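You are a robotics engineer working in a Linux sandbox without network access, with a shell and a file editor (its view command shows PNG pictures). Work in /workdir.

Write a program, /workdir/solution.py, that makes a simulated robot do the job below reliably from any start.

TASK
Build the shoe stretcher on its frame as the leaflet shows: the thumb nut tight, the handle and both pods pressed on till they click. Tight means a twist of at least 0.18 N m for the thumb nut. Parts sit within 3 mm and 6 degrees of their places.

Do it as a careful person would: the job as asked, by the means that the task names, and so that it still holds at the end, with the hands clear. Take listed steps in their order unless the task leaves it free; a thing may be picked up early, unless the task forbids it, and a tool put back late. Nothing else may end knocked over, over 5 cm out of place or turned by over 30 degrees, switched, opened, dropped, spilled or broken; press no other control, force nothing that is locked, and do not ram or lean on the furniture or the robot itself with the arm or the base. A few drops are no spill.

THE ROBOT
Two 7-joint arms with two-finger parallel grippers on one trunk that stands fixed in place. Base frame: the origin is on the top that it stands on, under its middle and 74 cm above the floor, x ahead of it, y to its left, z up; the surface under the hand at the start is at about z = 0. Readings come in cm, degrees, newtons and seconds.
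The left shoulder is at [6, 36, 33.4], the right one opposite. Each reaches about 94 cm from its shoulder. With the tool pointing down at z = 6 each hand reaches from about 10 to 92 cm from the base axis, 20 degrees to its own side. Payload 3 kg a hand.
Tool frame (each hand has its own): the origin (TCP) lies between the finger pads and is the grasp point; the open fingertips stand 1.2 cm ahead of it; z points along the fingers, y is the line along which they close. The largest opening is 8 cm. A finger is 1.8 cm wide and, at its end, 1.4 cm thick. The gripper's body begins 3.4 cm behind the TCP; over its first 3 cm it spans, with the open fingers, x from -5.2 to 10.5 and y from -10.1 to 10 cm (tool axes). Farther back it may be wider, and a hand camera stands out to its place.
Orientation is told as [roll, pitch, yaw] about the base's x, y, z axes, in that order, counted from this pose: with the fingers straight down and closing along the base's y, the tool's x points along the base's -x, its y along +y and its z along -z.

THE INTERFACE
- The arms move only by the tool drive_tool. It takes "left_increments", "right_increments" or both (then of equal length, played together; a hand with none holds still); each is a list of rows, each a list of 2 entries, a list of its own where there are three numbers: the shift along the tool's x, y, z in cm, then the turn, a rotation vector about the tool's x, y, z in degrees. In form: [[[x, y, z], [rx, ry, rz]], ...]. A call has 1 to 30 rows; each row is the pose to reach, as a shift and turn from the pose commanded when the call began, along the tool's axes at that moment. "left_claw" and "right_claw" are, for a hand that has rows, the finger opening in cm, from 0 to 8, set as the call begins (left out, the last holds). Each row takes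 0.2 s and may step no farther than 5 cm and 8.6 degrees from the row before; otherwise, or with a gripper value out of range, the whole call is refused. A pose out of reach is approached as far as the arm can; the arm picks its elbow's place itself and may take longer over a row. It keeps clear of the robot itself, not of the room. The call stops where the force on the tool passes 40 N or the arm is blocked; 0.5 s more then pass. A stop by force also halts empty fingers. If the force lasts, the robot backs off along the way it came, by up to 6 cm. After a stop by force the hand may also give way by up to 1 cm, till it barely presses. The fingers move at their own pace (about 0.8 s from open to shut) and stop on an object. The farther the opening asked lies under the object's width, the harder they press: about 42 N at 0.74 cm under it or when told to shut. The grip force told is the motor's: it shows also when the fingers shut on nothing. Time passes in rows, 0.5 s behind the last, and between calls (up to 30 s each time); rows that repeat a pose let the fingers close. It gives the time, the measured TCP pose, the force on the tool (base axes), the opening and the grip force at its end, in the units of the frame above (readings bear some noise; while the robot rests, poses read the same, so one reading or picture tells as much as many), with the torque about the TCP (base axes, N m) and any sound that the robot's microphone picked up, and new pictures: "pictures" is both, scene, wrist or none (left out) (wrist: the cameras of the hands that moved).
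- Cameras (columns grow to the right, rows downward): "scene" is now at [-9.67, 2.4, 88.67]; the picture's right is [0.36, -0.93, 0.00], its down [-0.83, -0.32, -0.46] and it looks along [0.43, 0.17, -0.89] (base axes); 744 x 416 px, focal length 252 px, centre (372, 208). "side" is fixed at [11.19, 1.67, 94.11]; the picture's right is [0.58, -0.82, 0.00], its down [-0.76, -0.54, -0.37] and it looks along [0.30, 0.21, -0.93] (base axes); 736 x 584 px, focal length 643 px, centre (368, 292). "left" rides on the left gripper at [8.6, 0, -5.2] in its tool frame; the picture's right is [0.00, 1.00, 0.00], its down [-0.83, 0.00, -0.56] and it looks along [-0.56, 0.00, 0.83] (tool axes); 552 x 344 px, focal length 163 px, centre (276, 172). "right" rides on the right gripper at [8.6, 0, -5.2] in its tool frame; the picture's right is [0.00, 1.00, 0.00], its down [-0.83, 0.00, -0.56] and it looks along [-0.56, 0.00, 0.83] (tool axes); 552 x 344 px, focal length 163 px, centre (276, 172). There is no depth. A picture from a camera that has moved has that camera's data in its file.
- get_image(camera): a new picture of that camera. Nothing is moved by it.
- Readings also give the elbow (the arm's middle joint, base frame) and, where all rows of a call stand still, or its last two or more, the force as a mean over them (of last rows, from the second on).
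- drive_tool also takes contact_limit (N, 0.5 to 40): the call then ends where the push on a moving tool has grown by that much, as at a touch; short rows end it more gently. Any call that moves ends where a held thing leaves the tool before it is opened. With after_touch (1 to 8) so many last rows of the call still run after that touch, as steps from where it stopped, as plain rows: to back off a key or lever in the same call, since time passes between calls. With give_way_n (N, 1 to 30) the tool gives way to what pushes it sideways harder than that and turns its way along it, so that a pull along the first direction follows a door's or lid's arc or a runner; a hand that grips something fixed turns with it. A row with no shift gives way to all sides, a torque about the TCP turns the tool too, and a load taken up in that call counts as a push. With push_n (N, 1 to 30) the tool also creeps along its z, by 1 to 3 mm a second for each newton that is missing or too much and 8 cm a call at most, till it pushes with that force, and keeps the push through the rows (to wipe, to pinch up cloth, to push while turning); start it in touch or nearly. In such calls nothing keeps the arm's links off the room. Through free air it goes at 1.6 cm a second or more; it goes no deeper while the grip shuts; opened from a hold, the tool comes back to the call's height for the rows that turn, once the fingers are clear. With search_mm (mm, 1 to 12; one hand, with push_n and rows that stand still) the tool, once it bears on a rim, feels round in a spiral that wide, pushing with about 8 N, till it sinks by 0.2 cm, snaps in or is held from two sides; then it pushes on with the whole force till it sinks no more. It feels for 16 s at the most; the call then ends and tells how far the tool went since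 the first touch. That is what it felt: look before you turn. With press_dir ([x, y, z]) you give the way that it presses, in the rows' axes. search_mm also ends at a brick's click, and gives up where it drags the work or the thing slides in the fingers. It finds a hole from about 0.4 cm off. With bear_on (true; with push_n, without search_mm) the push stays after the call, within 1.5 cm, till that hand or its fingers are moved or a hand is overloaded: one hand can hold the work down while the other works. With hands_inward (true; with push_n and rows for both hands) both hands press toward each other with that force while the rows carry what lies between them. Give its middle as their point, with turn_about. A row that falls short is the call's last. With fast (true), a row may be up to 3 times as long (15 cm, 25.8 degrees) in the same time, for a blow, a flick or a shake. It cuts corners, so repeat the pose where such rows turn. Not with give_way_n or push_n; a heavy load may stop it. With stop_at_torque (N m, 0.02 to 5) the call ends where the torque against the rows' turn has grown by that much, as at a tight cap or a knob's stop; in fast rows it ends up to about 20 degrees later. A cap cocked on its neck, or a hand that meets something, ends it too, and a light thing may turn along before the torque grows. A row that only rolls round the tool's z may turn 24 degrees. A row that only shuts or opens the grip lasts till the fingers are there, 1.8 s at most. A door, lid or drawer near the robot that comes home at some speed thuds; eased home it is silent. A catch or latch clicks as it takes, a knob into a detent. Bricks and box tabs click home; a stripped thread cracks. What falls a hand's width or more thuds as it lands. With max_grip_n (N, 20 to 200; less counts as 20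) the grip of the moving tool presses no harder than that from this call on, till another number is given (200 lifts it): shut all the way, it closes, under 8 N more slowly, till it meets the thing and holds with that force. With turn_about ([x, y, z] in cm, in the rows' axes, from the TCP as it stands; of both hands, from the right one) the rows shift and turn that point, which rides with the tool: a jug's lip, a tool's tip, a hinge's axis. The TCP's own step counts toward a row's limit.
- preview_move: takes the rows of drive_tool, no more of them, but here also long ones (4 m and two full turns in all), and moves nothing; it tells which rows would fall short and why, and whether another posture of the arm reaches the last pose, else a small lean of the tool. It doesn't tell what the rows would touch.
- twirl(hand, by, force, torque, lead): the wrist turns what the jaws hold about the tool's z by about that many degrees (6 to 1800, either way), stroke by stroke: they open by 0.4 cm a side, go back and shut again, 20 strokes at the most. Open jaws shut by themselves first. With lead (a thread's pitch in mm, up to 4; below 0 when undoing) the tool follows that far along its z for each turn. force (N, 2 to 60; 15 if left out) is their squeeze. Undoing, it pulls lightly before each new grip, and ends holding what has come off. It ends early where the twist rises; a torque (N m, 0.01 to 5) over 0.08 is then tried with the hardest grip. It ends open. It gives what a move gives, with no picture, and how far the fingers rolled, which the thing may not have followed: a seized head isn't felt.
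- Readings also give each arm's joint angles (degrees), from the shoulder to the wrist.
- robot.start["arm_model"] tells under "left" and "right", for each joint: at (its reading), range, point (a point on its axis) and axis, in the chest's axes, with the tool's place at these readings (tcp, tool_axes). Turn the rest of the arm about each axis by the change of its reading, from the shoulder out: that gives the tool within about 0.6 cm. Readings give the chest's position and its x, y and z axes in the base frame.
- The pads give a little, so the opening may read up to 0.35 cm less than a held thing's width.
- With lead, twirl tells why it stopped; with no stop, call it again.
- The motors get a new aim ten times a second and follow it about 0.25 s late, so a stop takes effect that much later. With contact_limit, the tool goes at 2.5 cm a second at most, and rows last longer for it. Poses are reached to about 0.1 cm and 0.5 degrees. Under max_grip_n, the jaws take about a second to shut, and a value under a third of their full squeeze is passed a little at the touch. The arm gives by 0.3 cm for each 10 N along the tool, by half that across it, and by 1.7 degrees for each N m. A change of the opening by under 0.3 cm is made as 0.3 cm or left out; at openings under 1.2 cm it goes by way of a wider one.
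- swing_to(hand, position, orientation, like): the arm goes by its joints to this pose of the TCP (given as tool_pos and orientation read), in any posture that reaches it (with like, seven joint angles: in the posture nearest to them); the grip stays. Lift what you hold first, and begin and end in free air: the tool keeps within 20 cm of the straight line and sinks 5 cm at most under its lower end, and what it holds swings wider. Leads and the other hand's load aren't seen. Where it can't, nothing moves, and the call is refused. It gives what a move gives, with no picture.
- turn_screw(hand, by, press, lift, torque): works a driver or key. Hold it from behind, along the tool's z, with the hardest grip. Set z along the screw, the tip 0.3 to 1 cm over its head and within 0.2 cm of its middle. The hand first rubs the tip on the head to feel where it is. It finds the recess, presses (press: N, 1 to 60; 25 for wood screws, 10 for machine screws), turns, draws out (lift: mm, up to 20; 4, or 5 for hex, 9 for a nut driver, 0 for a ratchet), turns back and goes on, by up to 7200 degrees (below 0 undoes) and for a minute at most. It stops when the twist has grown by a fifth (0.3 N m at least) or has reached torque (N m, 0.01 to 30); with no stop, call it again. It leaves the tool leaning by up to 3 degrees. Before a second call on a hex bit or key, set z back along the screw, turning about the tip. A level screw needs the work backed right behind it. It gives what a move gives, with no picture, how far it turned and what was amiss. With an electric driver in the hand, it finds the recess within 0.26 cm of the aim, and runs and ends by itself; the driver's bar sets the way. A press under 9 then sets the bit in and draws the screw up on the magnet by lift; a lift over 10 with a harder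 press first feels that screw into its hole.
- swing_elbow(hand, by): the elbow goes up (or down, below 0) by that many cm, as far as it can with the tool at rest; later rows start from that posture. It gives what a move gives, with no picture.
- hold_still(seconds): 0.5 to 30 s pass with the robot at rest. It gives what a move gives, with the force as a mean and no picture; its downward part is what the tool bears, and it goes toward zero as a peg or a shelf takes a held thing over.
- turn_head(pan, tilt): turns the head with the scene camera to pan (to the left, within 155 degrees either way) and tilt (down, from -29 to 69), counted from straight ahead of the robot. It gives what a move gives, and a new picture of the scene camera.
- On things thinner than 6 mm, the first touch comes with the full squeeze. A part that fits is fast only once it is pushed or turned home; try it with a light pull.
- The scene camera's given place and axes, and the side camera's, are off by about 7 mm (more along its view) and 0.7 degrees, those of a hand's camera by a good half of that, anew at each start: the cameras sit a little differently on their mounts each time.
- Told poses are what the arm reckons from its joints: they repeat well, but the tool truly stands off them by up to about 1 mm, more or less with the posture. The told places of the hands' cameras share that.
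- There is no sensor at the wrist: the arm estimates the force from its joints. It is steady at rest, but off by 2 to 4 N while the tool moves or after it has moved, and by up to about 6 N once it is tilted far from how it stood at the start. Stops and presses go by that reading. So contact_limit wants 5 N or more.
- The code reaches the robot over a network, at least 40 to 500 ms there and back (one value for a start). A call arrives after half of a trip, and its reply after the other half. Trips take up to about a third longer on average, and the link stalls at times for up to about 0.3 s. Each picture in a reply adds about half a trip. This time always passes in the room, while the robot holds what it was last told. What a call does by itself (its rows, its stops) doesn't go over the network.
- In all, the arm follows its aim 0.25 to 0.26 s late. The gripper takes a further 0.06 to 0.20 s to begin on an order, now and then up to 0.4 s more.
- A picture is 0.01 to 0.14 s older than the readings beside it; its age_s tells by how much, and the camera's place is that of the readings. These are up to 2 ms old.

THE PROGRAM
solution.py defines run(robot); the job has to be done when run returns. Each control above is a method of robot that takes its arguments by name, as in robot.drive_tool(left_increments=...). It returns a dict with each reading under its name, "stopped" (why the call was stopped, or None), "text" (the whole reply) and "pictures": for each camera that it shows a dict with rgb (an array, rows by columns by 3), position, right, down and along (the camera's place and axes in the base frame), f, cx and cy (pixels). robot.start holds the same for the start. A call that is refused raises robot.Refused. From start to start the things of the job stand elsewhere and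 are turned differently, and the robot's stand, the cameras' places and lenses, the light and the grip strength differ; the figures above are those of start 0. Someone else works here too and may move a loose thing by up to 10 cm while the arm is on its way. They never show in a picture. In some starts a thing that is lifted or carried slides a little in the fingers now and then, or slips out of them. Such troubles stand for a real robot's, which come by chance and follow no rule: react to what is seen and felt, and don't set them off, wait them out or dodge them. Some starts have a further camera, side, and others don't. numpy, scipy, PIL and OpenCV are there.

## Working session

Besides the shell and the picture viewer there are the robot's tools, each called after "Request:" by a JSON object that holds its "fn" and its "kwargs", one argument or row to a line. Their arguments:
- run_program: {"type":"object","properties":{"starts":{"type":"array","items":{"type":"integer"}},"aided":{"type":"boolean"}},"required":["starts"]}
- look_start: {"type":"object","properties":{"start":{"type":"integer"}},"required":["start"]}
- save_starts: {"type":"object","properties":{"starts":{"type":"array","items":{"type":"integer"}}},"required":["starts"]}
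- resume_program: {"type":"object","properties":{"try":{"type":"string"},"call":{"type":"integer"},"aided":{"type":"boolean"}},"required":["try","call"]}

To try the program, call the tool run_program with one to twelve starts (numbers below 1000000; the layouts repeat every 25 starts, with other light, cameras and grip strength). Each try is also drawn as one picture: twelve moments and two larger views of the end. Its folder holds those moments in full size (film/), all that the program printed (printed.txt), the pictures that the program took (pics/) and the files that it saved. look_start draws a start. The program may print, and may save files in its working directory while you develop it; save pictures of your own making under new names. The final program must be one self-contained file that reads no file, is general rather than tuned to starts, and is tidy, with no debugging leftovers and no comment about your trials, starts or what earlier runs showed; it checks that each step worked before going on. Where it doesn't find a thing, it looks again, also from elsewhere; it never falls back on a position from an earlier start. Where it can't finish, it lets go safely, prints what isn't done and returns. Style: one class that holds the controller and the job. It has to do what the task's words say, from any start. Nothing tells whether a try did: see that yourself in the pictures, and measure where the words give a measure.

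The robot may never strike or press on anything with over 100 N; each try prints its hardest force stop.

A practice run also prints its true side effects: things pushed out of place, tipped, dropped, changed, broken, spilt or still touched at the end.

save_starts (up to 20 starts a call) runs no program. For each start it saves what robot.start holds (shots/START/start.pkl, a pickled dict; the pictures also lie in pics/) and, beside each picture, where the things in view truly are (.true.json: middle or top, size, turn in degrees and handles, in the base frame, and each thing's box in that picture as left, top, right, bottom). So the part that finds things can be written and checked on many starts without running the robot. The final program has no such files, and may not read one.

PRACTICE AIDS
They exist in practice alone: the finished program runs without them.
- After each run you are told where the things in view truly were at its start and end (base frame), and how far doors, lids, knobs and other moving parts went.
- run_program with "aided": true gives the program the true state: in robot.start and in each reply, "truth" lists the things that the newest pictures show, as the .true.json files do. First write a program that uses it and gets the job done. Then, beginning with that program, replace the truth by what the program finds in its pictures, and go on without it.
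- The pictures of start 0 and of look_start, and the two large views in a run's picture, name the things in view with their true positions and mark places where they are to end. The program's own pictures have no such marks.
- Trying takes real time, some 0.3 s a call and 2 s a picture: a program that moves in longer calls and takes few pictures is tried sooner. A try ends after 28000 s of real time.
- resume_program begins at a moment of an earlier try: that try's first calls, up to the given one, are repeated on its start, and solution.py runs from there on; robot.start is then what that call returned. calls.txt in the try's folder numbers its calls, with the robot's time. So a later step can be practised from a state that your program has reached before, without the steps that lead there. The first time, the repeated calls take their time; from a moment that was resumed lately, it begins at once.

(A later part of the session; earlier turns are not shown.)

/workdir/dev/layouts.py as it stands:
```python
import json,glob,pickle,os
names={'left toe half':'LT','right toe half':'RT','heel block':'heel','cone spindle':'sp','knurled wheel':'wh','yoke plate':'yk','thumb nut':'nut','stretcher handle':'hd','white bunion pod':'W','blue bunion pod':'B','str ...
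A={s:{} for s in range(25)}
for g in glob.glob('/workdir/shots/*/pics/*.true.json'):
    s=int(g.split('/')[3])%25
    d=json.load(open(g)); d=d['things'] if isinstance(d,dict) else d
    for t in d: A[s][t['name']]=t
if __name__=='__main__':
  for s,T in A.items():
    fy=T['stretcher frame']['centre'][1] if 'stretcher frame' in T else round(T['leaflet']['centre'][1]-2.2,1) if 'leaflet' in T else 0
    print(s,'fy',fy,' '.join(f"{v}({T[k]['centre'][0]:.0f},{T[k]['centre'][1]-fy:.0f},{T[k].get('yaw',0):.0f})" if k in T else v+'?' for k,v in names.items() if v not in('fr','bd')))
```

```bash
cd /workdir && cat src/h_job.py && cat dev/tail.py dev/mock.py dev/lg.sh
```

```text
# ---------------------------------------------------------------- the robot at work

UP = np.array([0, 0, 1.0])
SURVEY = ((-16, -2, 19, 0), (2, -2, 14, 0), (24, -2, 19, 0), (29, -1, 19, -90), (3, -1, 14, -90), (-15, -1, 19, -90),
          (-14, -4, 19, -179), (0, 1, 14, -179), (22, -1, 19, -179))
PARKED = {"left": tool_pose((26, 70, 36)), "right": tool_pose((38, -52, 36))}
PROBES = ((0, 0), (0, 0), (0.17, 0), (-0.17, 0), (0, 0.17), (0, -0.17))


class Fitter:
    """Drives the left arm through the job. A step that goes wrong raises RuntimeError and is tried afresh."""

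    def __init__(self, robot):
        self.robot, self.state = robot, robot.start
        self.arms = [arm_of(robot.start, hand) for hand in ("left", "right")]
        self.world = {}
        self.mounted = []
        self.held = None
        self.misses = dict.fromkeys(PARTS, 0)
        self.rng = np.random.default_rng(0)

    # ------------------------------------------------------------ moving

    def reading(self, key):
        return self.state[f"{self.arm.hand}_{key}"]

    @property
    def tool(self):
        return tool_pose(self.reading("tool_pos"), *self.reading("orientation"))

    @property
    def joints(self):
        return np.array([self.reading("joint angles")], float)

    @property
    def opening(self):
        return self.reading("opening")

    def drive(self, path, opening=None, **options):
        """Plays poses as rows and tells whether all of them were played."""
        if opening is not None:
            options[f"{self.arm.hand}_claw"] = float(np.clip(opening, 0, 8))
        for first in range(0, len(path), 20):
            rows = [step_of(inv(self.tool) @ T).reshape(2, 3).tolist() for T in path[first:first + 20]]
            self.state = self.robot.drive_tool(**{f"{self.arm.hand}_increments": rows}, **options)
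            if self.held and (self.opening < 0.3 or "left the tool" in (self.state["stopped"] or "")):
                name = self.held.name
                self.world[name], self.held = self.tool @ self.held.pose, None
                raise RuntimeError(f"the {name} slipped out of the fingers")
            if self.state["stopped"] or any("out of reach" in key for key in self.state):
                return False
        return True

    def move(self, *goals, **options):
        return self.drive(through(self.tool, *goals), **options)

    def ease(self, goal, force=8):
        """Moves gently and stops at a touch."""
        return self.drive(line(self.tool, goal, 0.4, 2), contact_limit=force)

    def set_fingers(self, opening):
        self.drive([self.tool], opening)

    def ground(self):
        return terrain({name: T for name, T in self.world.items() if not (self.held and name == self.held.name)})

    def travel(self, goal, ahead=(), opening=None, hint=np.zeros((0, 7))):
        """Goes to a pose clear of everything, in a posture from which the poses ahead can be followed."""
        ground = self.ground()
        load = carry(self.held.pose, SHAPES[self.held.name].hull) if self.held else np.zeros((0, 3))
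        for _ in range(3):
            now = leeway(self.arm, ground, self.joints)[0]
            for way in ways(ground, self.tool, goal, max(self.opening, opening or 0), load):
                least, joints = follow(self.arm, ground, self.joints, through(self.tool, *way, goal))
                if least[0] > min(0, now - 0.2) and follow(self.arm, ground, joints, ahead)[0] > 0:
                    if way[0][2, 3] > self.tool[2, 3] + 0.3:
                        self.move(way[0])
                    if self.move(*way[1:], goal, opening=opening):
                        return
                    break
            if self.held:
                break
            if self.change_posture(ground, goal, ahead, hint) and self.move(*way_out(self.arm, ground, goal)[::-1], goal, opening=opening):
                return
        raise RuntimeError("no way to a pose was found")

    def change_posture(self, ground, goal, ahead, hint):
        """Swings the empty hand, high over the table, into a posture that suits a goal and the poses ahead."""
        self.drive(way_out(self.arm, ground, self.tool))
        for stops in swings(self.arm, ground, self.joints[0], goal, ahead, hint):
            try:
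                for joints, tool in zip(stops, forward(self.arm, stops)[0]):
                    angles = Rotation.from_matrix((tool @ DOWN)[:3, :3]).as_euler("xyz", degrees=True)
                    self.state = self.robot.swing_to(hand=self.arm.hand, position=tool[:3, 3].tolist(),
                                                     orientation=angles.tolist(), like=joints.tolist())
                return True
            except self.robot.Refused:
                if apart(self.tool, way_out(self.arm, ground, self.tool)[-1])[0] > 1:
                    break
        return False

    def use(self, arm):
        """Parks the arm in use, if it is another."""
        if arm is not self.arm:
            self.travel(PARKED[self.arm.hand])
            self.arm = arm

    # ------------------------------------------------------------ looking

    def look(self):
        picture = self.robot.get_image(camera=self.arm.hand)["pictures"][self.arm.hand]
        return make_view(picture, camera_pose(picture) @ inv(self.arm.told_mount), self.opening, self.arm.mount)

    def search(self, name, views, area, hints=(), loose=0):
        """Looks for a thing in an area of the pictures and notes it if it is there."""
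        stances = PARTS[name].stances if name in PARTS else np.array(UPRIGHT)
        score, T = sighting(name, [*hints, *guesses(SHAPES[name], stances, views, area, loose, self.rng)], views, self.world)
        if score > FOUND:
            self.world[name] = T
        return score > FOUND

    def survey(self):
        """Finds the frame, sets the camera right by it and finds the parts round it."""
        left, right = self.arms
        self.arm = right
        self.move(at_height(self.tool, 36), PARKED["right"])
        self.arm = left
        for y in (22, 45, 0):
            self.move(tool_pose((36, y, 32)))
            if self.search("frame", [self.look()], ((15, y - 42), (55, y + 42))):
                break
        else:
            raise RuntimeError("the frame was not found")
        x, y = self.world["frame"][:2, 3]
        views = []
        for dy, dx, z, yaw in SURVEY:
            self.move(tool_pose((x + dx, y + dy, z), yaw=max(yaw, np.degrees(np.arctan2(y + dy - 36, x + dx - 6)) - 200)))
            views.append(self.look())
        _, self.world["frame"], left.mount = calibrate(self.world["frame"], views, left.mount)
        views += self.calibrate_right()
        area = ((x - 29, y - 27), (x + 29, y + 38))
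        for name in ("left half", "right half", "heel", "spindle", "wheel", "nut", "yoke", "handle", "white pod", "blue pod"):
            hints = {"handle": [at_height(self.world["spindle"] @ pose((-13.75, 0, 0)), 2.58)] if "spindle" in self.world else [],
                     "yoke": [at_height(self.world["wheel"] @ pose(yaw=yaw) @ pose((6.4, 0, 0)), 1.75) for yaw in (0, 180)]
                     if "wheel" in self.world else []}
            any(self.search(name, views, area, hints.get(name, ())) for _ in range(3))
        for holder, name in (("rest", "spindle"), ("board", "yoke")):
            if name in self.world:
                self.world[holder] = at_height(self.world[name], 0)

    def calibrate_right(self):
        """Sets the right hand's camera right and gives its pictures. That arm stays unused if it can't see the frame well."""
        frame, right, views = self.world["frame"], self.arms.pop(), []
        if norm(frame[:2, 3] - right.base) < 75:
            self.use(right)
            for yaw in (-90, 0, 90, 170):
                with suppress(RuntimeError):
                    self.travel(tool_pose((*frame[:2, 3] - (0, 3), 15), yaw=yaw))
                    views.append(self.look())
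        if len(views) > 2:
            fit, _, right.mount = calibrate(frame, views, right.mount)
            if fit > 0.55:
                self.arms.append(right)
                return views
        return []

    def find(self, name):
        """Looks for a part round the place where it was last."""
        for centre in (self.world.pop(name)[:2, 3],) if name in self.world else ():
            views = []
            for yaw in (0, -90, -170):
                try:
                    self.travel(tool_pose((*centre, 17), yaw=yaw) @ pose((2, 0, 0)))
                except RuntimeError:
                    continue
                views.append(self.look())
                if len(views) > 1 and self.search(name, views, (centre - 13, centre + 13)):
                    return
        raise RuntimeError(f"the {name} was not found")

    # ------------------------------------------------------------ handling

    def pick(self, name, move):
        hover = backed(move.take)
        self.use(move.arm)
        self.travel(hover, through(hover, move.take) + move.path, move.grip.opening, move.postures)
        score, seen = sighting(name, [self.world[name]], [self.look()], self.world)
        if score < FOUND:
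            self.find(name)
            raise RuntimeError(f"the {name} was not where it had been seen")
        self.world[name] = seen
        take = min(seen @ PARTS[name].alike @ move.grip.tool, key=lambda T: apart(T, move.take)[1])
        shift, turn = apart(take, move.take)
        if shift > 0.6 or turn > 12:
            raise RuntimeError(f"the {name} was not where it had been seen")
        self.move(backed(take, 3))
        self.ease(take, 10)
        if apart(self.tool, take)[0] > 0.35:
            self.move(hover)
            raise RuntimeError(f"the fingers did not get round the {name}")
        self.set_fingers(0)
        if abs(self.opening - move.grip.width) > 0.7 or self.opening < 0.3:
            self.set_fingers(move.grip.opening)
            self.move(hover)
            raise RuntimeError(f"the {name} did not come between the fingers")
        self.held = Record(name=name, grip=move.grip, origin=take @ inv(move.grip.tool), pose=inv(move.grip.tool))

    def let_go(self, gap=0.7):
        name = self.held.name
        self.world[name], self.held = self.tool @ self.held.pose, None
        self.set_fingers(self.opening + gap)
        self.drive(line(self.tool, backed(self.tool), 1.2, 2))

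    def put_down(self, end):
        name = self.held.name
        self.travel(raised(end @ inv(self.held.pose), 2), [end @ inv(self.held.pose)])
        self.measure()
        put = end @ inv(self.held.pose)
        self.move(raised(put, 1))
        self.ease(raised(put, -0.05))
        self.let_go(1.2)
        self.world[name] = end

    def measure(self):
        """Takes the held part and the frame from one picture: the tool pose that seats the part, and the part's lag."""
        name, view = self.held.name, self.look()
        T, self.held.support = held_seen(name, view.tool @ self.held.pose, self.world, view)
        self.held.pose, self.world[name] = inv(view.tool) @ T, T
        frame = assembly_seen(self.world, self.mounted, view)
        seat = nearest_seat(name, T, frame)
        return seat @ inv(self.held.pose), lag(name, T, seat, frame[:3, :3] @ PARTS[name].way)

    def aim(self, way, gap):
        """Brings the held part in line with its seat, that far before it; gives the tool pose that seats it."""
        for _ in range(4):
            put, _ = self.measure()
            if apart(self.held.pose, inv(self.held.grip.tool))[1] > 20:
                raise RuntimeError(f"the {self.held.name} has turned in the fingers")
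            goal = shifted(put, -way * gap)
            shift, turn = apart(self.tool, goal)
            self.move(goal)
            if shift < 0.12 and turn < 1:
                break
        return put

    def aim_toe(self, put):
        """Turns a toe half about its long pin till it stands over the short one."""
        name = self.held.name
        self.measure()
        seat, T = seat_of(name, self.world), self.world[name]
        pin = carry(T, (-4.44, np.sign(SHAPES[name].centre[1]) * 1.17, 0))
        turn = pose(pin, yaw=heading(inv(T) @ seat)) @ pose(-pin)
        goal = turn @ self.tool
        self.move(goal)
        return at_height(goal, put[2, 3])

    def advance(self, put, way, gap):
        """Goes on till the part should be that far before its seat, and tells whether it came along."""
        self.ease(shifted(put, -way * gap))
        return self.measure()[1] < gap + 0.33

    def seat(self, name, move):
        """Brings the held part onto its seat, as far as it goes under a light push."""
        item, axes = PARTS[name], self.world["frame"][:3, :3]
        way = axes @ item.way
        before = shifted(move.put, -way * (item.run_in - item.drop))
        self.travel(before, through(before, move.put))
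        for _ in range(4):
            put = self.aim(way, item.run_in)
            probe = np.insert(PROBES[self.misses[name] % len(PROBES)], np.abs(item.way).argmax(), 0)
            put = shifted(put, axes @ probe)
            self.move(shifted(put, -way * item.run_in))
            if self.advance(put, way, item.gates[0] - ENTRY[name]):
                break
            self.misses[name] += 1
            self.move(shifted(self.tool, -way * (GATE_GAP + 0.5)))
        else:
            raise RuntimeError(f"the {name} would not go on")
        if len(item.gates) > 1:
            self.ease(shifted(put, -way * max(item.gates[1] + GATE_GAP, item.drop)))
            put = self.aim_toe(put)
        if not item.drop and name not in ("nut", "handle", *SOCKETS):
            self.advance(put, way, 0)
        return put, way

    def tighten(self):
        for _ in range(8):
            self.state = self.robot.twirl(hand=self.arm.hand, by=720, force=20, torque=0.3, lead=1.0)
            if "torque asked" in self.state["text"]:
                return
            seat = seat_of("nut", self.world)
            self.move(tool_pose((*seat[:2, 3], self.tool[2, 3]), yaw=heading(self.tool @ DOWN)))
        raise RuntimeError("the nut did not come tight")

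    def push(self, direction, force):
        self.drive([self.tool] * 15, push_n=force, press_dir=(direction @ self.tool[:3, :3]).tolist())

    def mount_part(self, name, move):
        put, way = self.seat(name, move)
        if name == "nut":
            self.held = None
            self.tighten()
            self.drive(line(self.tool, raised(self.tool, 4.5), 1.2, 2))
        elif name == "handle":
            self.ease(put)
            self.push(way, 30)
            self.measure()
            self.let_go()
        elif name in SOCKETS:
            self.let_go()
            self.check(name)
            top = carry(seat_of(name, self.world), (-1.14, 0, 0))
            press = tool_pose(top + 1.2 * UP, yaw=-90)
            self.travel(raised(press, 2.5), [press], 0.0)
            self.look()
            self.ease(press)
            self.push(-UP, 30)
            self.move(raised(press, 4.5))
        else:
            self.let_go()
        self.check(name)
        self.mounted.append(name)

    def check(self, name):
        item, view = PARTS[name], self.look()
        frame = assembly_seen(self.world, self.mounted, view)
        seat, way = nearest_seat(name, self.world[name], frame), frame[:3, :3] @ item.way
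        covers = covers_of(self.world, name, seat[:3, 3])
        fits = [refine(SHAPES[name], shifted(seat, -way * gap), [view], covers, (0.2, 0.2, 0.3, 2, 2, 2), (0.3, 0.2, 0.15))
                for gap in np.arange(0, item.run_in, 0.5)]
        scores = [support(SHAPES[name], T, [view], covers) for T in fits]
        self.world[name] = nearest_seat(name, self.world[name], self.world["frame"])
        return np.array(scores), step_of(inv(seat) @ fits[np.argmax(scores)])

    def handle(self, name, move):
        self.pick(name, move)
        try:
            self.mount_part(name, move) if move.mounting else self.put_down(move.end)
        except RuntimeError:
            if self.held:
                self.put_down(self.held.origin)
            else:
                self.find(name)
            raise

    def work(self):
        self.survey()
        for name in ORDER:
            if name in ("heel", "nut", *SOCKETS) and name in self.world:
                for _ in range(3):
                    move = early_move(self.arms, name, self.world)
                    try:
                        move and self.handle(name, move)
                        break
                    except RuntimeError as trouble:
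                        print(trouble)
        for name in ORDER:
            for _ in range(7):
                try:
                    if name not in self.world:
                        self.find(name)
                    move = next_move(self.arms, name, self.world)
                    if not move:
                        raise RuntimeError(f"no way to take the {name}")
                    self.handle(name, move)
                    if move.mounting:
                        break
                except RuntimeError as trouble:
                    print(trouble)
            else:
                print("Not done:", name)
                if name in ("left half", "right half", "spindle"):
                    return


ENTRY = {"left half": 0.55, "right half": 0.55, "spindle": 1.1, "heel": 0.6, "yoke": 0.55, "nut": 0.15, "wheel": 0.7, "handle": 0.6,
         "white pod": 0.45, "blue pod": 0.45}


def run(robot):
    Fitter(robot).work()


# ======================= development tail (never in the final file)
import pickle as _pk, time as _tm, traceback as _tb, builtins as _bi
np.set_printoptions(precision=2, suppress=True, linewidth=220)
_TN = {'left toe half':'left half','right toe half':'right half','heel block':'heel','cone spindle':'spindle','knurled wheel':'wheel','yoke plate':'yoke','thumb nut':'nut','stretcher handle':'handle','white bunion pod':'white pod','blue bunion pod':'blue pod','stretcher frame':'frame','spindle rest':'rest','fittings board':'board'}
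_D = Record(n=0, clock=0, truth={}, f=None, looks=[], me=None, texts=[])
def _log(*a):
    if _D.f is None: _D.f = open('log.txt', 'w')
    _bi.print('%3d %5.0f' % (_D.n, _D.clock), *a, file=_D.f, flush=True)
def print(*a):
    _log('!!', *a); _bi.print(_D.n, *a)
def _ori(T): return ','.join('%d' % round(x) for x in Rotation.from_matrix((T @ DOWN)[:3, :3]).as_euler('xyz', degrees=True))
def _tr(name):
    t = _D.truth.get(name)
    return '' if not t else 'TRUE@%d %s' % (t[0], ' '.join(str(v) for k, v in t[1].items() if k in ('centre', 'yaw', 'tilt')))
class _Robot:
    def __init__(s, r): s.r = r; s.start = r.start; s.Refused = r.Refused
    def __getattr__(s, k):
        def f(**kw):
            _D.n += 1
            try: l = getattr(s.r, k)(**kw)
            except s.Refused as e: _log(k, 'REFUSED', str(e)[:200]); raise
            T = l.get('truth') or []
            for t in (T['things'] if isinstance(T, dict) else T):
                if t['name'] in _TN: _D.truth[_TN[t['name']]] = (_D.n, t)
            if 'left_tool_pos' in l:
                _D.clock = l['clock']
                extra = {a: str(v)[:150] for a, v in l.items() if not (a.startswith(('left_', 'right_', 'chest', 'head', 'stopped in')) or a in ('text', 'pictures', 'truth', 'clock', 'stopped', 'stops so far') or 'joints allow' in a)}
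                h = kw.get('hand') or ('right' if 'right_increments' in kw else 'left')
                o = {a: (len(v) if 'incr' in a else np.round(v, 1).tolist() if not isinstance(v, str) else v) for a, v in kw.items() if a not in ('hand', 'position', 'orientation', 'like')}
                _log('  .', h[0].upper(), k[:5], ' '.join('%s=%s' % (a.replace(h + '_', '')[:4], v) for a, v in o.items()), '>', l[h + '_tool_pos'], l[h + '_orientation'], 'F', l[h + '_ft_force'], 'o', l[h + '_opening'], 'q', ' '.join('%d' % x for x in l[h + '_joint angles']), 'STOP ' + l['stopped'][:90] if l['stopped'] else '', extra or '')
                _D.texts.append((_D.n, l['text']))
            return l
        return f
def _wrap(name, after):
    own = hasattr(Fitter, name)
    old = getattr(Fitter, name) if own else globals()[name]
    def new(*a, **k):
        t = _tm.process_time(); r = old(*a, **k); after(r, _tm.process_time() - t, *a, **k); return r
    setattr(Fitter, name, new) if own else globals().__setitem__(name, new)
def _mv(r, t, chain, name, *a): _log('PLAN', name, r and '%s c%.1f take %s %s put %s %s w%.1f n%d' % (r.arm.hand + (' mount' if r.mounting else ' stage'), r.cost, r.take[:3, 3], _ori(r.take), r.put[:3, 3], _ori(r.put), r.grip.width, len(r.path)), '%.1fs' % t)
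_wrap('next_move', _mv); _wrap('early_move', _mv)
_wrap('sighting', lambda r, t, name, c, v, w: _log('SEE', name, '%.2f' % r[0], carry(r[1], SHAPES[name].centre), 'hd %.0f up %s' % (heading(r[1]), r[1][2, :3]), len(v), _tr(name)))
_wrap('look', lambda r, t, me: _D.looks.append(dict(n=_D.n, tool=r.tool, opening=me.opening, mount=me.arm.mount, hand=me.arm.hand, world=dict(me.world), held=me.held and dict(vars(me.held)), truth={k: v[1] for k, v in _D.truth.items() if v[0] == _D.n})))
if hasattr(Fitter, 'measure'):
    _wrap('measure', lambda r, t, me, *a: me.held and _log('MEAS', me.held.name, 's%.2f' % me.held.support, 'slid', step_of(me.held.pose @ me.held.grip.tool), 'lag %.2f' % r[1], 'togo', r[0][:3, 3] - me.tool[:3, 3], step_of(inv(me.tool) @ r[0])[3:], 'c', carry(me.world[me.held.name], SHAPES[me.held.name].centre), _tr(me.held.name), '%.1fs' % t))
_wrap('check', lambda r, t, me, name, *a: _log('CHECK', name, *r, _tr(name)))
_run = run
def run(robot):
    try: (_main if '_main' in globals() else _run)(_Robot(robot))
    except Exception: _log(_tb.format_exc()); _bi.print(_tb.format_exc()[-120:])
    finally:
        _log('END cpu %.0f' % _tm.process_time()); _pk.dump(_D.looks, open('looks.pkl', 'wb')); _pk.dump(_D.texts, open('texts.pkl', 'wb'))
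"""Kinematic dry run of the job on true layouts, without vision."""
exec(open('/workdir/dev/t_plan.py').read().split("if __name__")[0])
class Robot:
    class Refused(Exception): pass
    def __init__(s): s.q={h:np.array([S[h+'_joint angles']]) for h in ('left','right')}; s.arm=dict(zip(s.q,arms)); s.o={h:8 for h in s.q}; s.w=0; s.n=0; s.swings=0; s.start=S; s.short=0
    def read(s,**k):
        for h in s.q:
            T=forward(s.arm[h],s.q[h])[0][0]
            k.update({h+'_tool_pos':T[:3,3],h+'_orientation':Rotation.from_matrix((T@DOWN)[:3,:3]).as_euler('xyz',degrees=True),h+'_joint angles':s.q[h][0],h+'_opening':s.o[h],h+'_ft_force':[0,0,0]})
        return {'stopped':None,'text':'torque asked',**k}
    def drive_tool(s,**k):
        h='left' if 'left_increments' in k else 'right'
        s.n+=1; T=forward(s.arm[h],s.q[h])[0][0]; last=np.zeros(6)
        if h+'_claw' in k: s.o[h]=max(k[h+'_claw'],s.w); s.w=0
        for r in k[h+'_increments']:
            d,a=apart(nudge(last),nudge(np.ravel(r))); last=np.ravel(r); assert d<=5 and a<=8.6,(d,a)
            q,ok=inverse(s.arm[h],T@nudge(last),s.q[h],12)
            if not ok[0]: s.short+=1; return s.read(**{'out of reach':1})
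            s.q[h]=q
        return s.read()
    def swing_to(s,hand,like,**k): s.q[hand]=np.array([like]); s.swings+=1; return s.read()
    def twirl(s,hand,**k): s.o[hand]+=.8; return s.read()
class Dry(Fitter):
    def look(s): return None
    def survey(s):
        s.world=dict(s.true); s.arm=s.arms[1]; s.move(PARKED['right']); s.arm=s.arms[0]; s.move(tool_pose((36,22,30)))
        if norm(s.world['frame'][:2,3]-s.arms[1].base)>75: s.arms.pop()
    def find(s,name): s.world[name]=s.true[name]
    def pick(s,name,move): s.robot.width=move.grip.width; s.notes.append((name[:2] if move.arm.hand=='left' else name[:2].upper())+('' if move.mounting else '*')+'%.0f'%move.cost); s.hovering=True; Fitter.pick(s,name,move)
    def set_fingers(s,o):
        if o==0 and getattr(s,'hovering',0): s.robot.w=s.robot.width; s.hovering=False
        Fitter.set_fingers(s,o)
    def measure(s):
        n=s.held.name; T=s.world[n]=s.tool@s.held.pose; seat=nearest_seat(n,T,s.world['frame'])
        return seat@inv(s.held.pose),lag(n,T,seat,s.world['frame'][:3,:3]@PARTS[n].way)
    def check(s,n): s.world[n]=nearest_seat(n,s.world[n],s.world['frame'])
def sighting(name,c,v,w): return 2.5,c[0]
import builtins
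for k in eval(sys.argv[1]):
    r=Robot(); me=Dry(r); me.true=layout(k); me.notes=[]; t=time.time()
    def print(*a):
        m=' '.join(map(str,a)); me.notes.append('!'+m[:26]+'!')
        if 'no way to take' in m or me.notes.count(me.notes[-1])>2: raise KeyError
    try: me.work()
    except KeyError: pass
    builtins.print(k,' '.join(me.notes)[:400],'| calls',r.n,'swings',r.swings,'short',r.short,'%.0fs'%(time.time()-t),flush=True)
#!/bin/bash
# lg.sh run from to : log lines in a call range
awk -v a=$2 -v b=$3 '$1>=a && $1<=b' /workdir/runs/$1/log.txt | grep -v "get_i" | sed -e 's/ drive incr=/ /; s/stopped in row/r/; s/the commanded pose is now.*//; s/, /,/g; s/  */ /g' | cut -c1-${4:-215}
```

View /workdir/start0/pics/000_side.png

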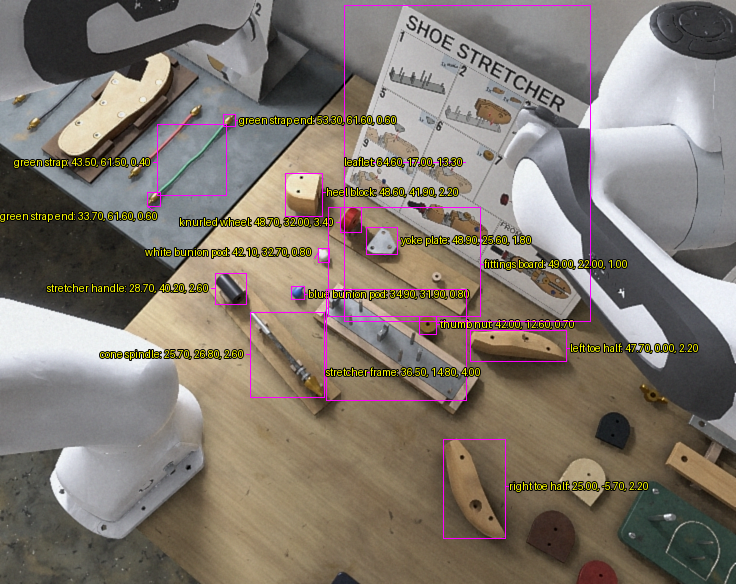

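```bash
cd /workdir && ls runs | tail -30 && ls runs/024_start1 && cat dev/lib.py dev/v_look.py dev/t_plan.py dev/t_slide.py && python dev/layouts.py | head -30
```

```text
017_start2
018_start0
019_start101
019_start103
019_start106
019_start107
019_start109
019_start113
019_start114
019_start116
019_start117
019_start120
019_start123
019_start124
020_start1
020_start10
020_start12
020_start18
020_start21
020_start6
023_start19
023_start3
024_start1
024_start10
024_start12
024_start19
024_start2
024_start8
025_start12
026_start2
calls.txt
film
film.png
log.txt
looks.pkl
pics
printed.txt
solution.py
texts.pkl
import sys,pickle,glob,time,json
import numpy as np,cv2
sys.path.insert(0,'/workdir/dev')
for _f in sorted(glob.glob('/workdir/src/[a-y]_*.py')):
    exec(compile(open(_f).read(),_f,'exec'),globals())
np.set_printoptions(precision=2,suppress=True,linewidth=200)
TN={'left toe half':'left half','right toe half':'right half','heel block':'heel','cone spindle':'spindle','knurled wheel':'wheel','yoke plate':'yoke','thumb nut':'nut','stretcher handle':'handle','white bunion pod':'white pod','blue bunion pod':'blue pod','stretcher frame':'frame'}
def true_pose(n,t):
    c,y=t['centre'],t['yaw']
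    if n=='frame': return pose((c[0],c[1],0),yaw=y)
    if 'half' in n: return pose(c,yaw=y)@pose((0,-1.9 if n[0]=='l' else 1.9,-2.2))
    if n=='heel': return pose(c,yaw=y)@pose((-.07,0,-2.2))
    if n=='yoke': return pose(c,yaw=y)
    if n=='nut': return pose(c,pitch=90)
    return pose(c,yaw=y+180)
def truths(V):
    out={}
    for p,d,T in V:
        for t in (T['things'] if isinstance(T,dict) else T):
            if t['name'] in TN: out[TN[t['name']]]=true_pose(TN[t['name']],t)
    return out
def grid(ims,n):
    h=max(i.shape[0] for i in ims); w=max(i.shape[1] for i in ims)
    ims=[cv2.copyMakeBorder(i,0,h-i.shape[0],0,w-i.shape[1],cv2.BORDER_CONSTANT) for i in ims]
    while len(ims)%n: ims.append(ims[0]*0)
    return np.vstack([np.hstack(ims[i:i+n]) for i in range(0,len(ims),n)])
def load_survey(f):
    V,start,scene=pickle.load(open(f,'rb'))
    tools=[tool_pose(d['left_tool_pos'],*d['left_orientation']) for p,d,t in V]
    mount=inv(tools[0])@camera_pose(V[0][0])
    return [make_view(p,T,d['left_opening'],mount) for (p,d,t),T in zip(V,tools)],mount,truths(V)
def crop(view,items,size=220,covers=None,pad=8):
    ms=[match(SHAPES[n],T,view,NOTHING if covers is None else covers,.3) for n,T in items]; uv=ms[0].pixels
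    if len(uv)<3: return np.zeros((size,size,3),np.uint8)
    lo=np.maximum(uv.min(0).astype(int)-pad,0); hi=uv.max(0).astype(int)+pad
    im=view.image[lo[1]:hi[1],lo[0]:hi[0],::-1]; k=size/max(im.shape[:2]); im=cv2.resize(np.clip(im*max(1,110/im.mean()),0,255).astype(np.uint8),None,fx=k,fy=k,interpolation=cv2.INTER_CUBIC)
    for m in ms:
        for p,w,o in zip(m.pixels,m.sure,m.offset): cv2.circle(im,tuple(np.round(((p-lo+.5)*k-.5)*8).astype(int)),7,(0,255,0) if w>.4 and abs(o)<1 else (255,0,255),-1,cv2.LINE_AA,3)
    return np.ascontiguousarray(im[::-1,::-1])
def load_run(d):
    """All looks of a run: records with picture, tool, opening, mount, world, held, truth."""
    L=pickle.load(open(d+'/looks.pkl','rb')); fs=[f for f in sorted(glob.glob(d+'/pics/*_left.png')+glob.glob(d+'/pics/*_right.png'),key=lambda f:int(f.split('/')[-1].split('_')[0])) if int(f.split('/')[-1].split('_')[0])]
    out=[]
    for l,f in zip(L,fs):
        p=json.load(open(f[:-3]+'json')); p['rgb']=cv2.imread(f)[...,::-1]; out.append(Record(pic=p,file=f,**l))
    return out
def view_of(l,mount=None): return make_view(l.pic,l.tool,l.opening,l.mount if mount is None else mount)
def surveys():
    for f in sorted(glob.glob('/workdir/runs/019*/survey.pkl')):
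        v,m,t=load_survey(f); yield f.split('/')[3],v,m,t
    for d in sorted(glob.glob('/workdir/runs/020*')):
        L=load_run(d)[:10]; t={}
        for l in L: t.update({n:true_pose(n,x) for n,x in l.truth.items() if n in TN.values()})
        yield d.split('/')[3],[view_of(l) for l in L],L[0].mount,t
"""v_look.py run n1,n2,.. [scale]: pictures of looks with the believed world drawn in."""
exec(open('/workdir/dev/lib.py').read())
def draw(l,k=3,world=None,win=None):
    v=view_of(l); world=world or l.world
    im=cv2.resize(np.clip(v.image[...,::-1]*max(1,115/v.image[:280].mean()),0,255).astype(np.uint8),None,fx=k,fy=k,interpolation=cv2.INTER_CUBIC)
    for n,T in world.items():
        if norm(T[:3,3]-v.camera[:3,3])>30: continue
        m=match(SHAPES[n],T,v,covers_of(world,n,carry(T,SHAPES[n].centre)),.3)
        for p,w,o in zip(m.pixels,m.sure,m.offset): cv2.circle(im,tuple(np.round(((p+.5)*k-.5)*8).astype(int)),8,(0,255,0) if w>.4 and abs(o)<1 else (255,0,255),-1,cv2.LINE_AA,3)
    x0,y0,x1,y1=win or (150,40,400,290)
    return np.ascontiguousarray(im[y0*k:y1*k,x0*k:x1*k])
if __name__=='__main__':
    L=load_run('/workdir/runs/'+sys.argv[1]); ns=eval('[%s]'%sys.argv[2]); k=int(sys.argv[3]) if len(sys.argv)>3 else 3
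    win=eval(sys.argv[4]) if len(sys.argv)>4 else None
    ims=[]
    for n in ns:
        i=[i for i,l in enumerate(L) if l.n==n][0]; l=L[i]; w=dict(l.world)
        if l.held:
            T,_=held_seen(l.held['name'],l.tool@l.held['pose'],w,view_of(l)); w[l.held['name']]=T
        ims.append(draw(l,k,w,win))
    cv2.imwrite('/workdir/pics/look.png',grid(ims,min(len(ims),2 if k>2 else 3)))
exec(open('/workdir/dev/lib.py').read())
from layouts import A
S=pickle.load(open('/workdir/shots/0/start.pkl','rb')); arms=[arm_of(S,h) for h in ('left','right')]
def layout(s):
    W={TN[k]:true_pose(TN[k],t) for k,t in A[s].items() if k in TN}
    if 'frame' not in W: W['frame']=pose((36.5,(lambda y:y if y>0 else y+55)(A[s]['leaflet']['centre'][1]-2.2),0),yaw=-90)
    W['rest']=at_height(W['spindle'],0); W['board']=at_height(W['yoke'],0); W['wheel']=W['board']@pose((-6.4,0,3.4))
    return W
def desc(m): return '%.1f'%m.cost+(' [%s > %s n%d]'%(ori(m.take),ori(m.put),len(m.path)) if V else '')
def ori(T): return ','.join('%d'%round(x) for x in Rotation.from_matrix((T@DOWN)[:3,:3]).as_euler('xyz',degrees=True))
if __name__=='__main__':
  V=len(sys.argv)>2
  for s in eval(sys.argv[1]):
    W=layout(s); o=[]; t=time.time()
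    for n in ('heel','nut','white pod','blue pod'):
        m=early_move(arms,n,W)
        if m: W[n]=m.end; o.append(n[:2]+' EARLY '+desc(m))
    for n in PARTS:
        m=next_move(arms,n,W)
        if m and not m.mounting: W[n]=m.end; o.append(n[:2]+' ST '+desc(m)); m=next_move(arms,n,W)
        else: o.append(n[:2]+' '+(desc(m) if m else 'XXX'))
        W[n]=seat_of(n,W)
    print(s,'|'.join(o),'%.0fs'%(time.time()-t),flush=True)
exec(open('/workdir/dev/lib.py').read())
for d in sys.argv[1:]:
    L=[Record(**l) for l in pickle.load(open(d+'/looks.pkl','rb'))]; last=None; out=[]
    for l in L:
        if not l.held or l.held['name'] not in l.truth: last=None; continue
        n=l.held['name']; c=carry(inv(l.tool),l.truth[n]['centre']); e=carry(inv(l.held['grip'].tool),SHAPES[n].centre)
        ref=e if last is None else last
        if norm((c-ref)[[0,2]])>(.33 if last is None else .22): out.append('%d %s%s %s g%s'%(l.n,n[:6],'*' if last is None else '',(c-ref).round(2),-l.tool[2,:3].round(1)))
        last=c
    print(d,len(L),*out[:8],sep='\n   ')
0 fy 14.8 LT(48,-15,-60) RT(25,-20,-121) heel(49,27,-63) sp(26,12,77) wh(49,17,92) yk(49,11,-88) nut(42,-2,-20) hd(29,25,77) W(42,18,-110) B(35,17,176)
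1 fy 14.8 LT(46,-11,-88) RT(24,-12,-97) heel(39,29,-154) sp(28,11,88) wh(50,21,148) yk(50,14,-89) nut(47,1,96) hd(28,25,88) W(30,-5,-5) B(37,-22,134)
2 fy 9.8 LT(45,-20,-79) RT(22,-18,-98) heel(48,30,6) sp(24,10,87) wh(45,20,97) yk(46,14,-83) nut(29,-8,-125) hd(25,24,87) W(28,11,-11) B(31,-18,84)
3 fy 9.8 LT(52,-14,-90) RT(24,-14,-85) heel(40,28,172) sp(28,15,88) wh(47,19,94) yk(48,13,-86) nut(11,8,-21) hd(29,29,88) W(16,1,-41) B(40,-20,-120)
4 fy 9.8 LT(49,-19,-109) RT(19,-11,-88) heel(46,31,-85) sp(19,9,78) wh(45,18,91) yk(45,12,-89) nut(31,20,9) hd(22,22,78) W(27,-10,-89) B(30,-3,149)
5 fy 9.8 LT(49,-17,-88) RT(16,-8,-119) heel(43,32,-8) sp(28,10,89) wh(45,18,85) yk(45,12,-94) nut(45,25,178) hd(29,23,89) W(50,4,58) B(36,22,5)
6 fy 29.8 LT(46,-19,-88) RT(27,-19,-75) heel(48,26,108) sp(22,7,113) wh(45,18,90) yk(45,12,-90) nut(36,20,-173) hd(17,19,113) W(35,30,-65) B(39,-15,-28)
7 fy 19.8 LT(50,-21,-91) RT(23,-14,-117) heel(28,31,-106) sp(24,9,112) wh(45,13,92) yk(45,7,-88) nut(49,25,173) hd(18,21,112) W(47,19,-102) B(22,-4,-62)
8 fy 9.8 LT(50,-18,-88) RT(28,-19,-121) heel(34,22,-42) sp(18,7,73) wh(48,19,94) yk(49,12,-86) nut(42,22,-110) hd(22,20,73) W(43,26,123) B(42,-15,-86)
9 fy 9.8 LT(44,-18,-75) RT(26,-21,-111) heel(10,1,-41) sp(27,10,82) wh(47,19,97) yk(48,13,-83) nut(47,-7,127) hd(28,24,82) W(13,-9,-123) B(50,26,9)
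10 fy 9.8 LT(49,-20,-80) RT(25,-11,-123) heel(50,28,-163) sp(20,11,72) wh(50,17,87) yk(49,11,-93) nut(38,20,-173) hd(25,24,72) W(32,16,111) B(43,13,123)
11 fy 9.8 LT(48,-17,-105) RT(19,-12,-53) heel(32,31,-164) sp(23,8,79) wh(49,22,85) yk(48,15,-95) nut(37,19,85) hd(26,22,79) W(29,-10,-165) B(43,-5,150)
12 fy 9.8 LT(44,-16,-88) RT(23,-11,-117) heel(35,25,-174) sp(20,7,76) wh(47,19,95) yk(48,12,-85) nut(31,18,-150) hd(23,21,76) W(32,-17,-106) B(38,19,7)
13 fy 9.8 LT(43,-15,-90) RT(20,-14,-100) heel(35,19,-138) sp(17,5,66) wh(44,23,101) yk(45,17,-79) nut(42,31,-81) hd(23,18,66) W(54,26,7) B(62,28,-135)
14 fy 14.8 LT(48,-19,-77) RT(18,-12,-78) heel(53,29,-37) sp(25,5,89) wh(49,19,79) yk(48,13,-101) nut(46,-6,-88) hd(26,19,89) W(32,0,-134) B(12,-1,-59)
15 fy 9.8 LT(48,-20,-90) RT(22,-17,-89) heel(34,26,-118) sp(22,4,98) wh(48,19,90) yk(48,12,-90) nut(30,-7,-25) hd(20,18,98) W(52,6,149) B(38,17,154)
16 fy -35.2 LT(49,34,-115) RT(20,44,-70) heel(39,75,16) sp(23,63,108) wh(49,73,84) yk(49,66,-89) nut(34,38,-153) hd(19,76,108) W(42,66,-117) B(50,80,-91)
17 fy 9.8 LT(50,-14,-104) RT(26,-8,-97) heel(39,24,124) sp(27,12,99) wh(49,18,93) yk(50,11,-87) nut(54,33,42) hd(25,26,99) W(41,17,137) B(31,-0,120)
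18 fy 9.8 LT(50,-12,-101) RT(27,-11,-64) heel(52,30,-166) sp(28,11,98) wh(50,20,90) yk(50,14,-90) nut(42,24,-71) hd(26,24,98) W(17,0,-8) B(34,20,93)
19 fy 9.8 LT(43,-21,-91) RT(27,-16,-73) heel(32,18,144) sp(20,8,79) wh(49,18,91) yk(49,12,-89) nut(41,16,148) hd(23,22,79) W(30,1,34) B(30,26,112)
20 fy -25.2 LT(50,40,-96) RT(15,46,-82) heel(38,78,73) sp(22,64,96) wh(49,73,92) yk(49,67,-88) nut(35,34,-17) hd(21,78,96) W(21,86,-31) B(49,80,-52)
21 fy 9.8 LT(49,-21,-78) RT(28,-18,-72) heel(30,30,-100) sp(26,6,90) wh(44,22,100) yk(45,16,-80) nut(49,-5,165) hd(26,20,90) W(20,-7,-22) B(37,22,-54)
22 fy 9.8 LT(49,-20,-105) RT(24,-16,-86) heel(47,28,0) sp(27,12,98) wh(48,18,91) yk(48,12,-89) nut(21,-4,-39) hd(25,26,98) W(33,-22,-37) B(42,8,116)
23 fy 14.8 LT(52,-15,-88) RT(29,-14,-84) heel(36,26,44) sp(23,6,104) wh(46,19,92) yk(46,13,-88) nut(33,35,44) hd(20,19,104) W(30,15,-79) B(38,-19,110)
24 fy -15.2 LT(52,41,-90) RT(30,36,-90) heel(10,81,64) sp(21,60,96) wh(47,73,98) yk(48,66,-82) nut(38,81,145) hd(19,73,96) W(27,70,-3) B(44,31,30)
```

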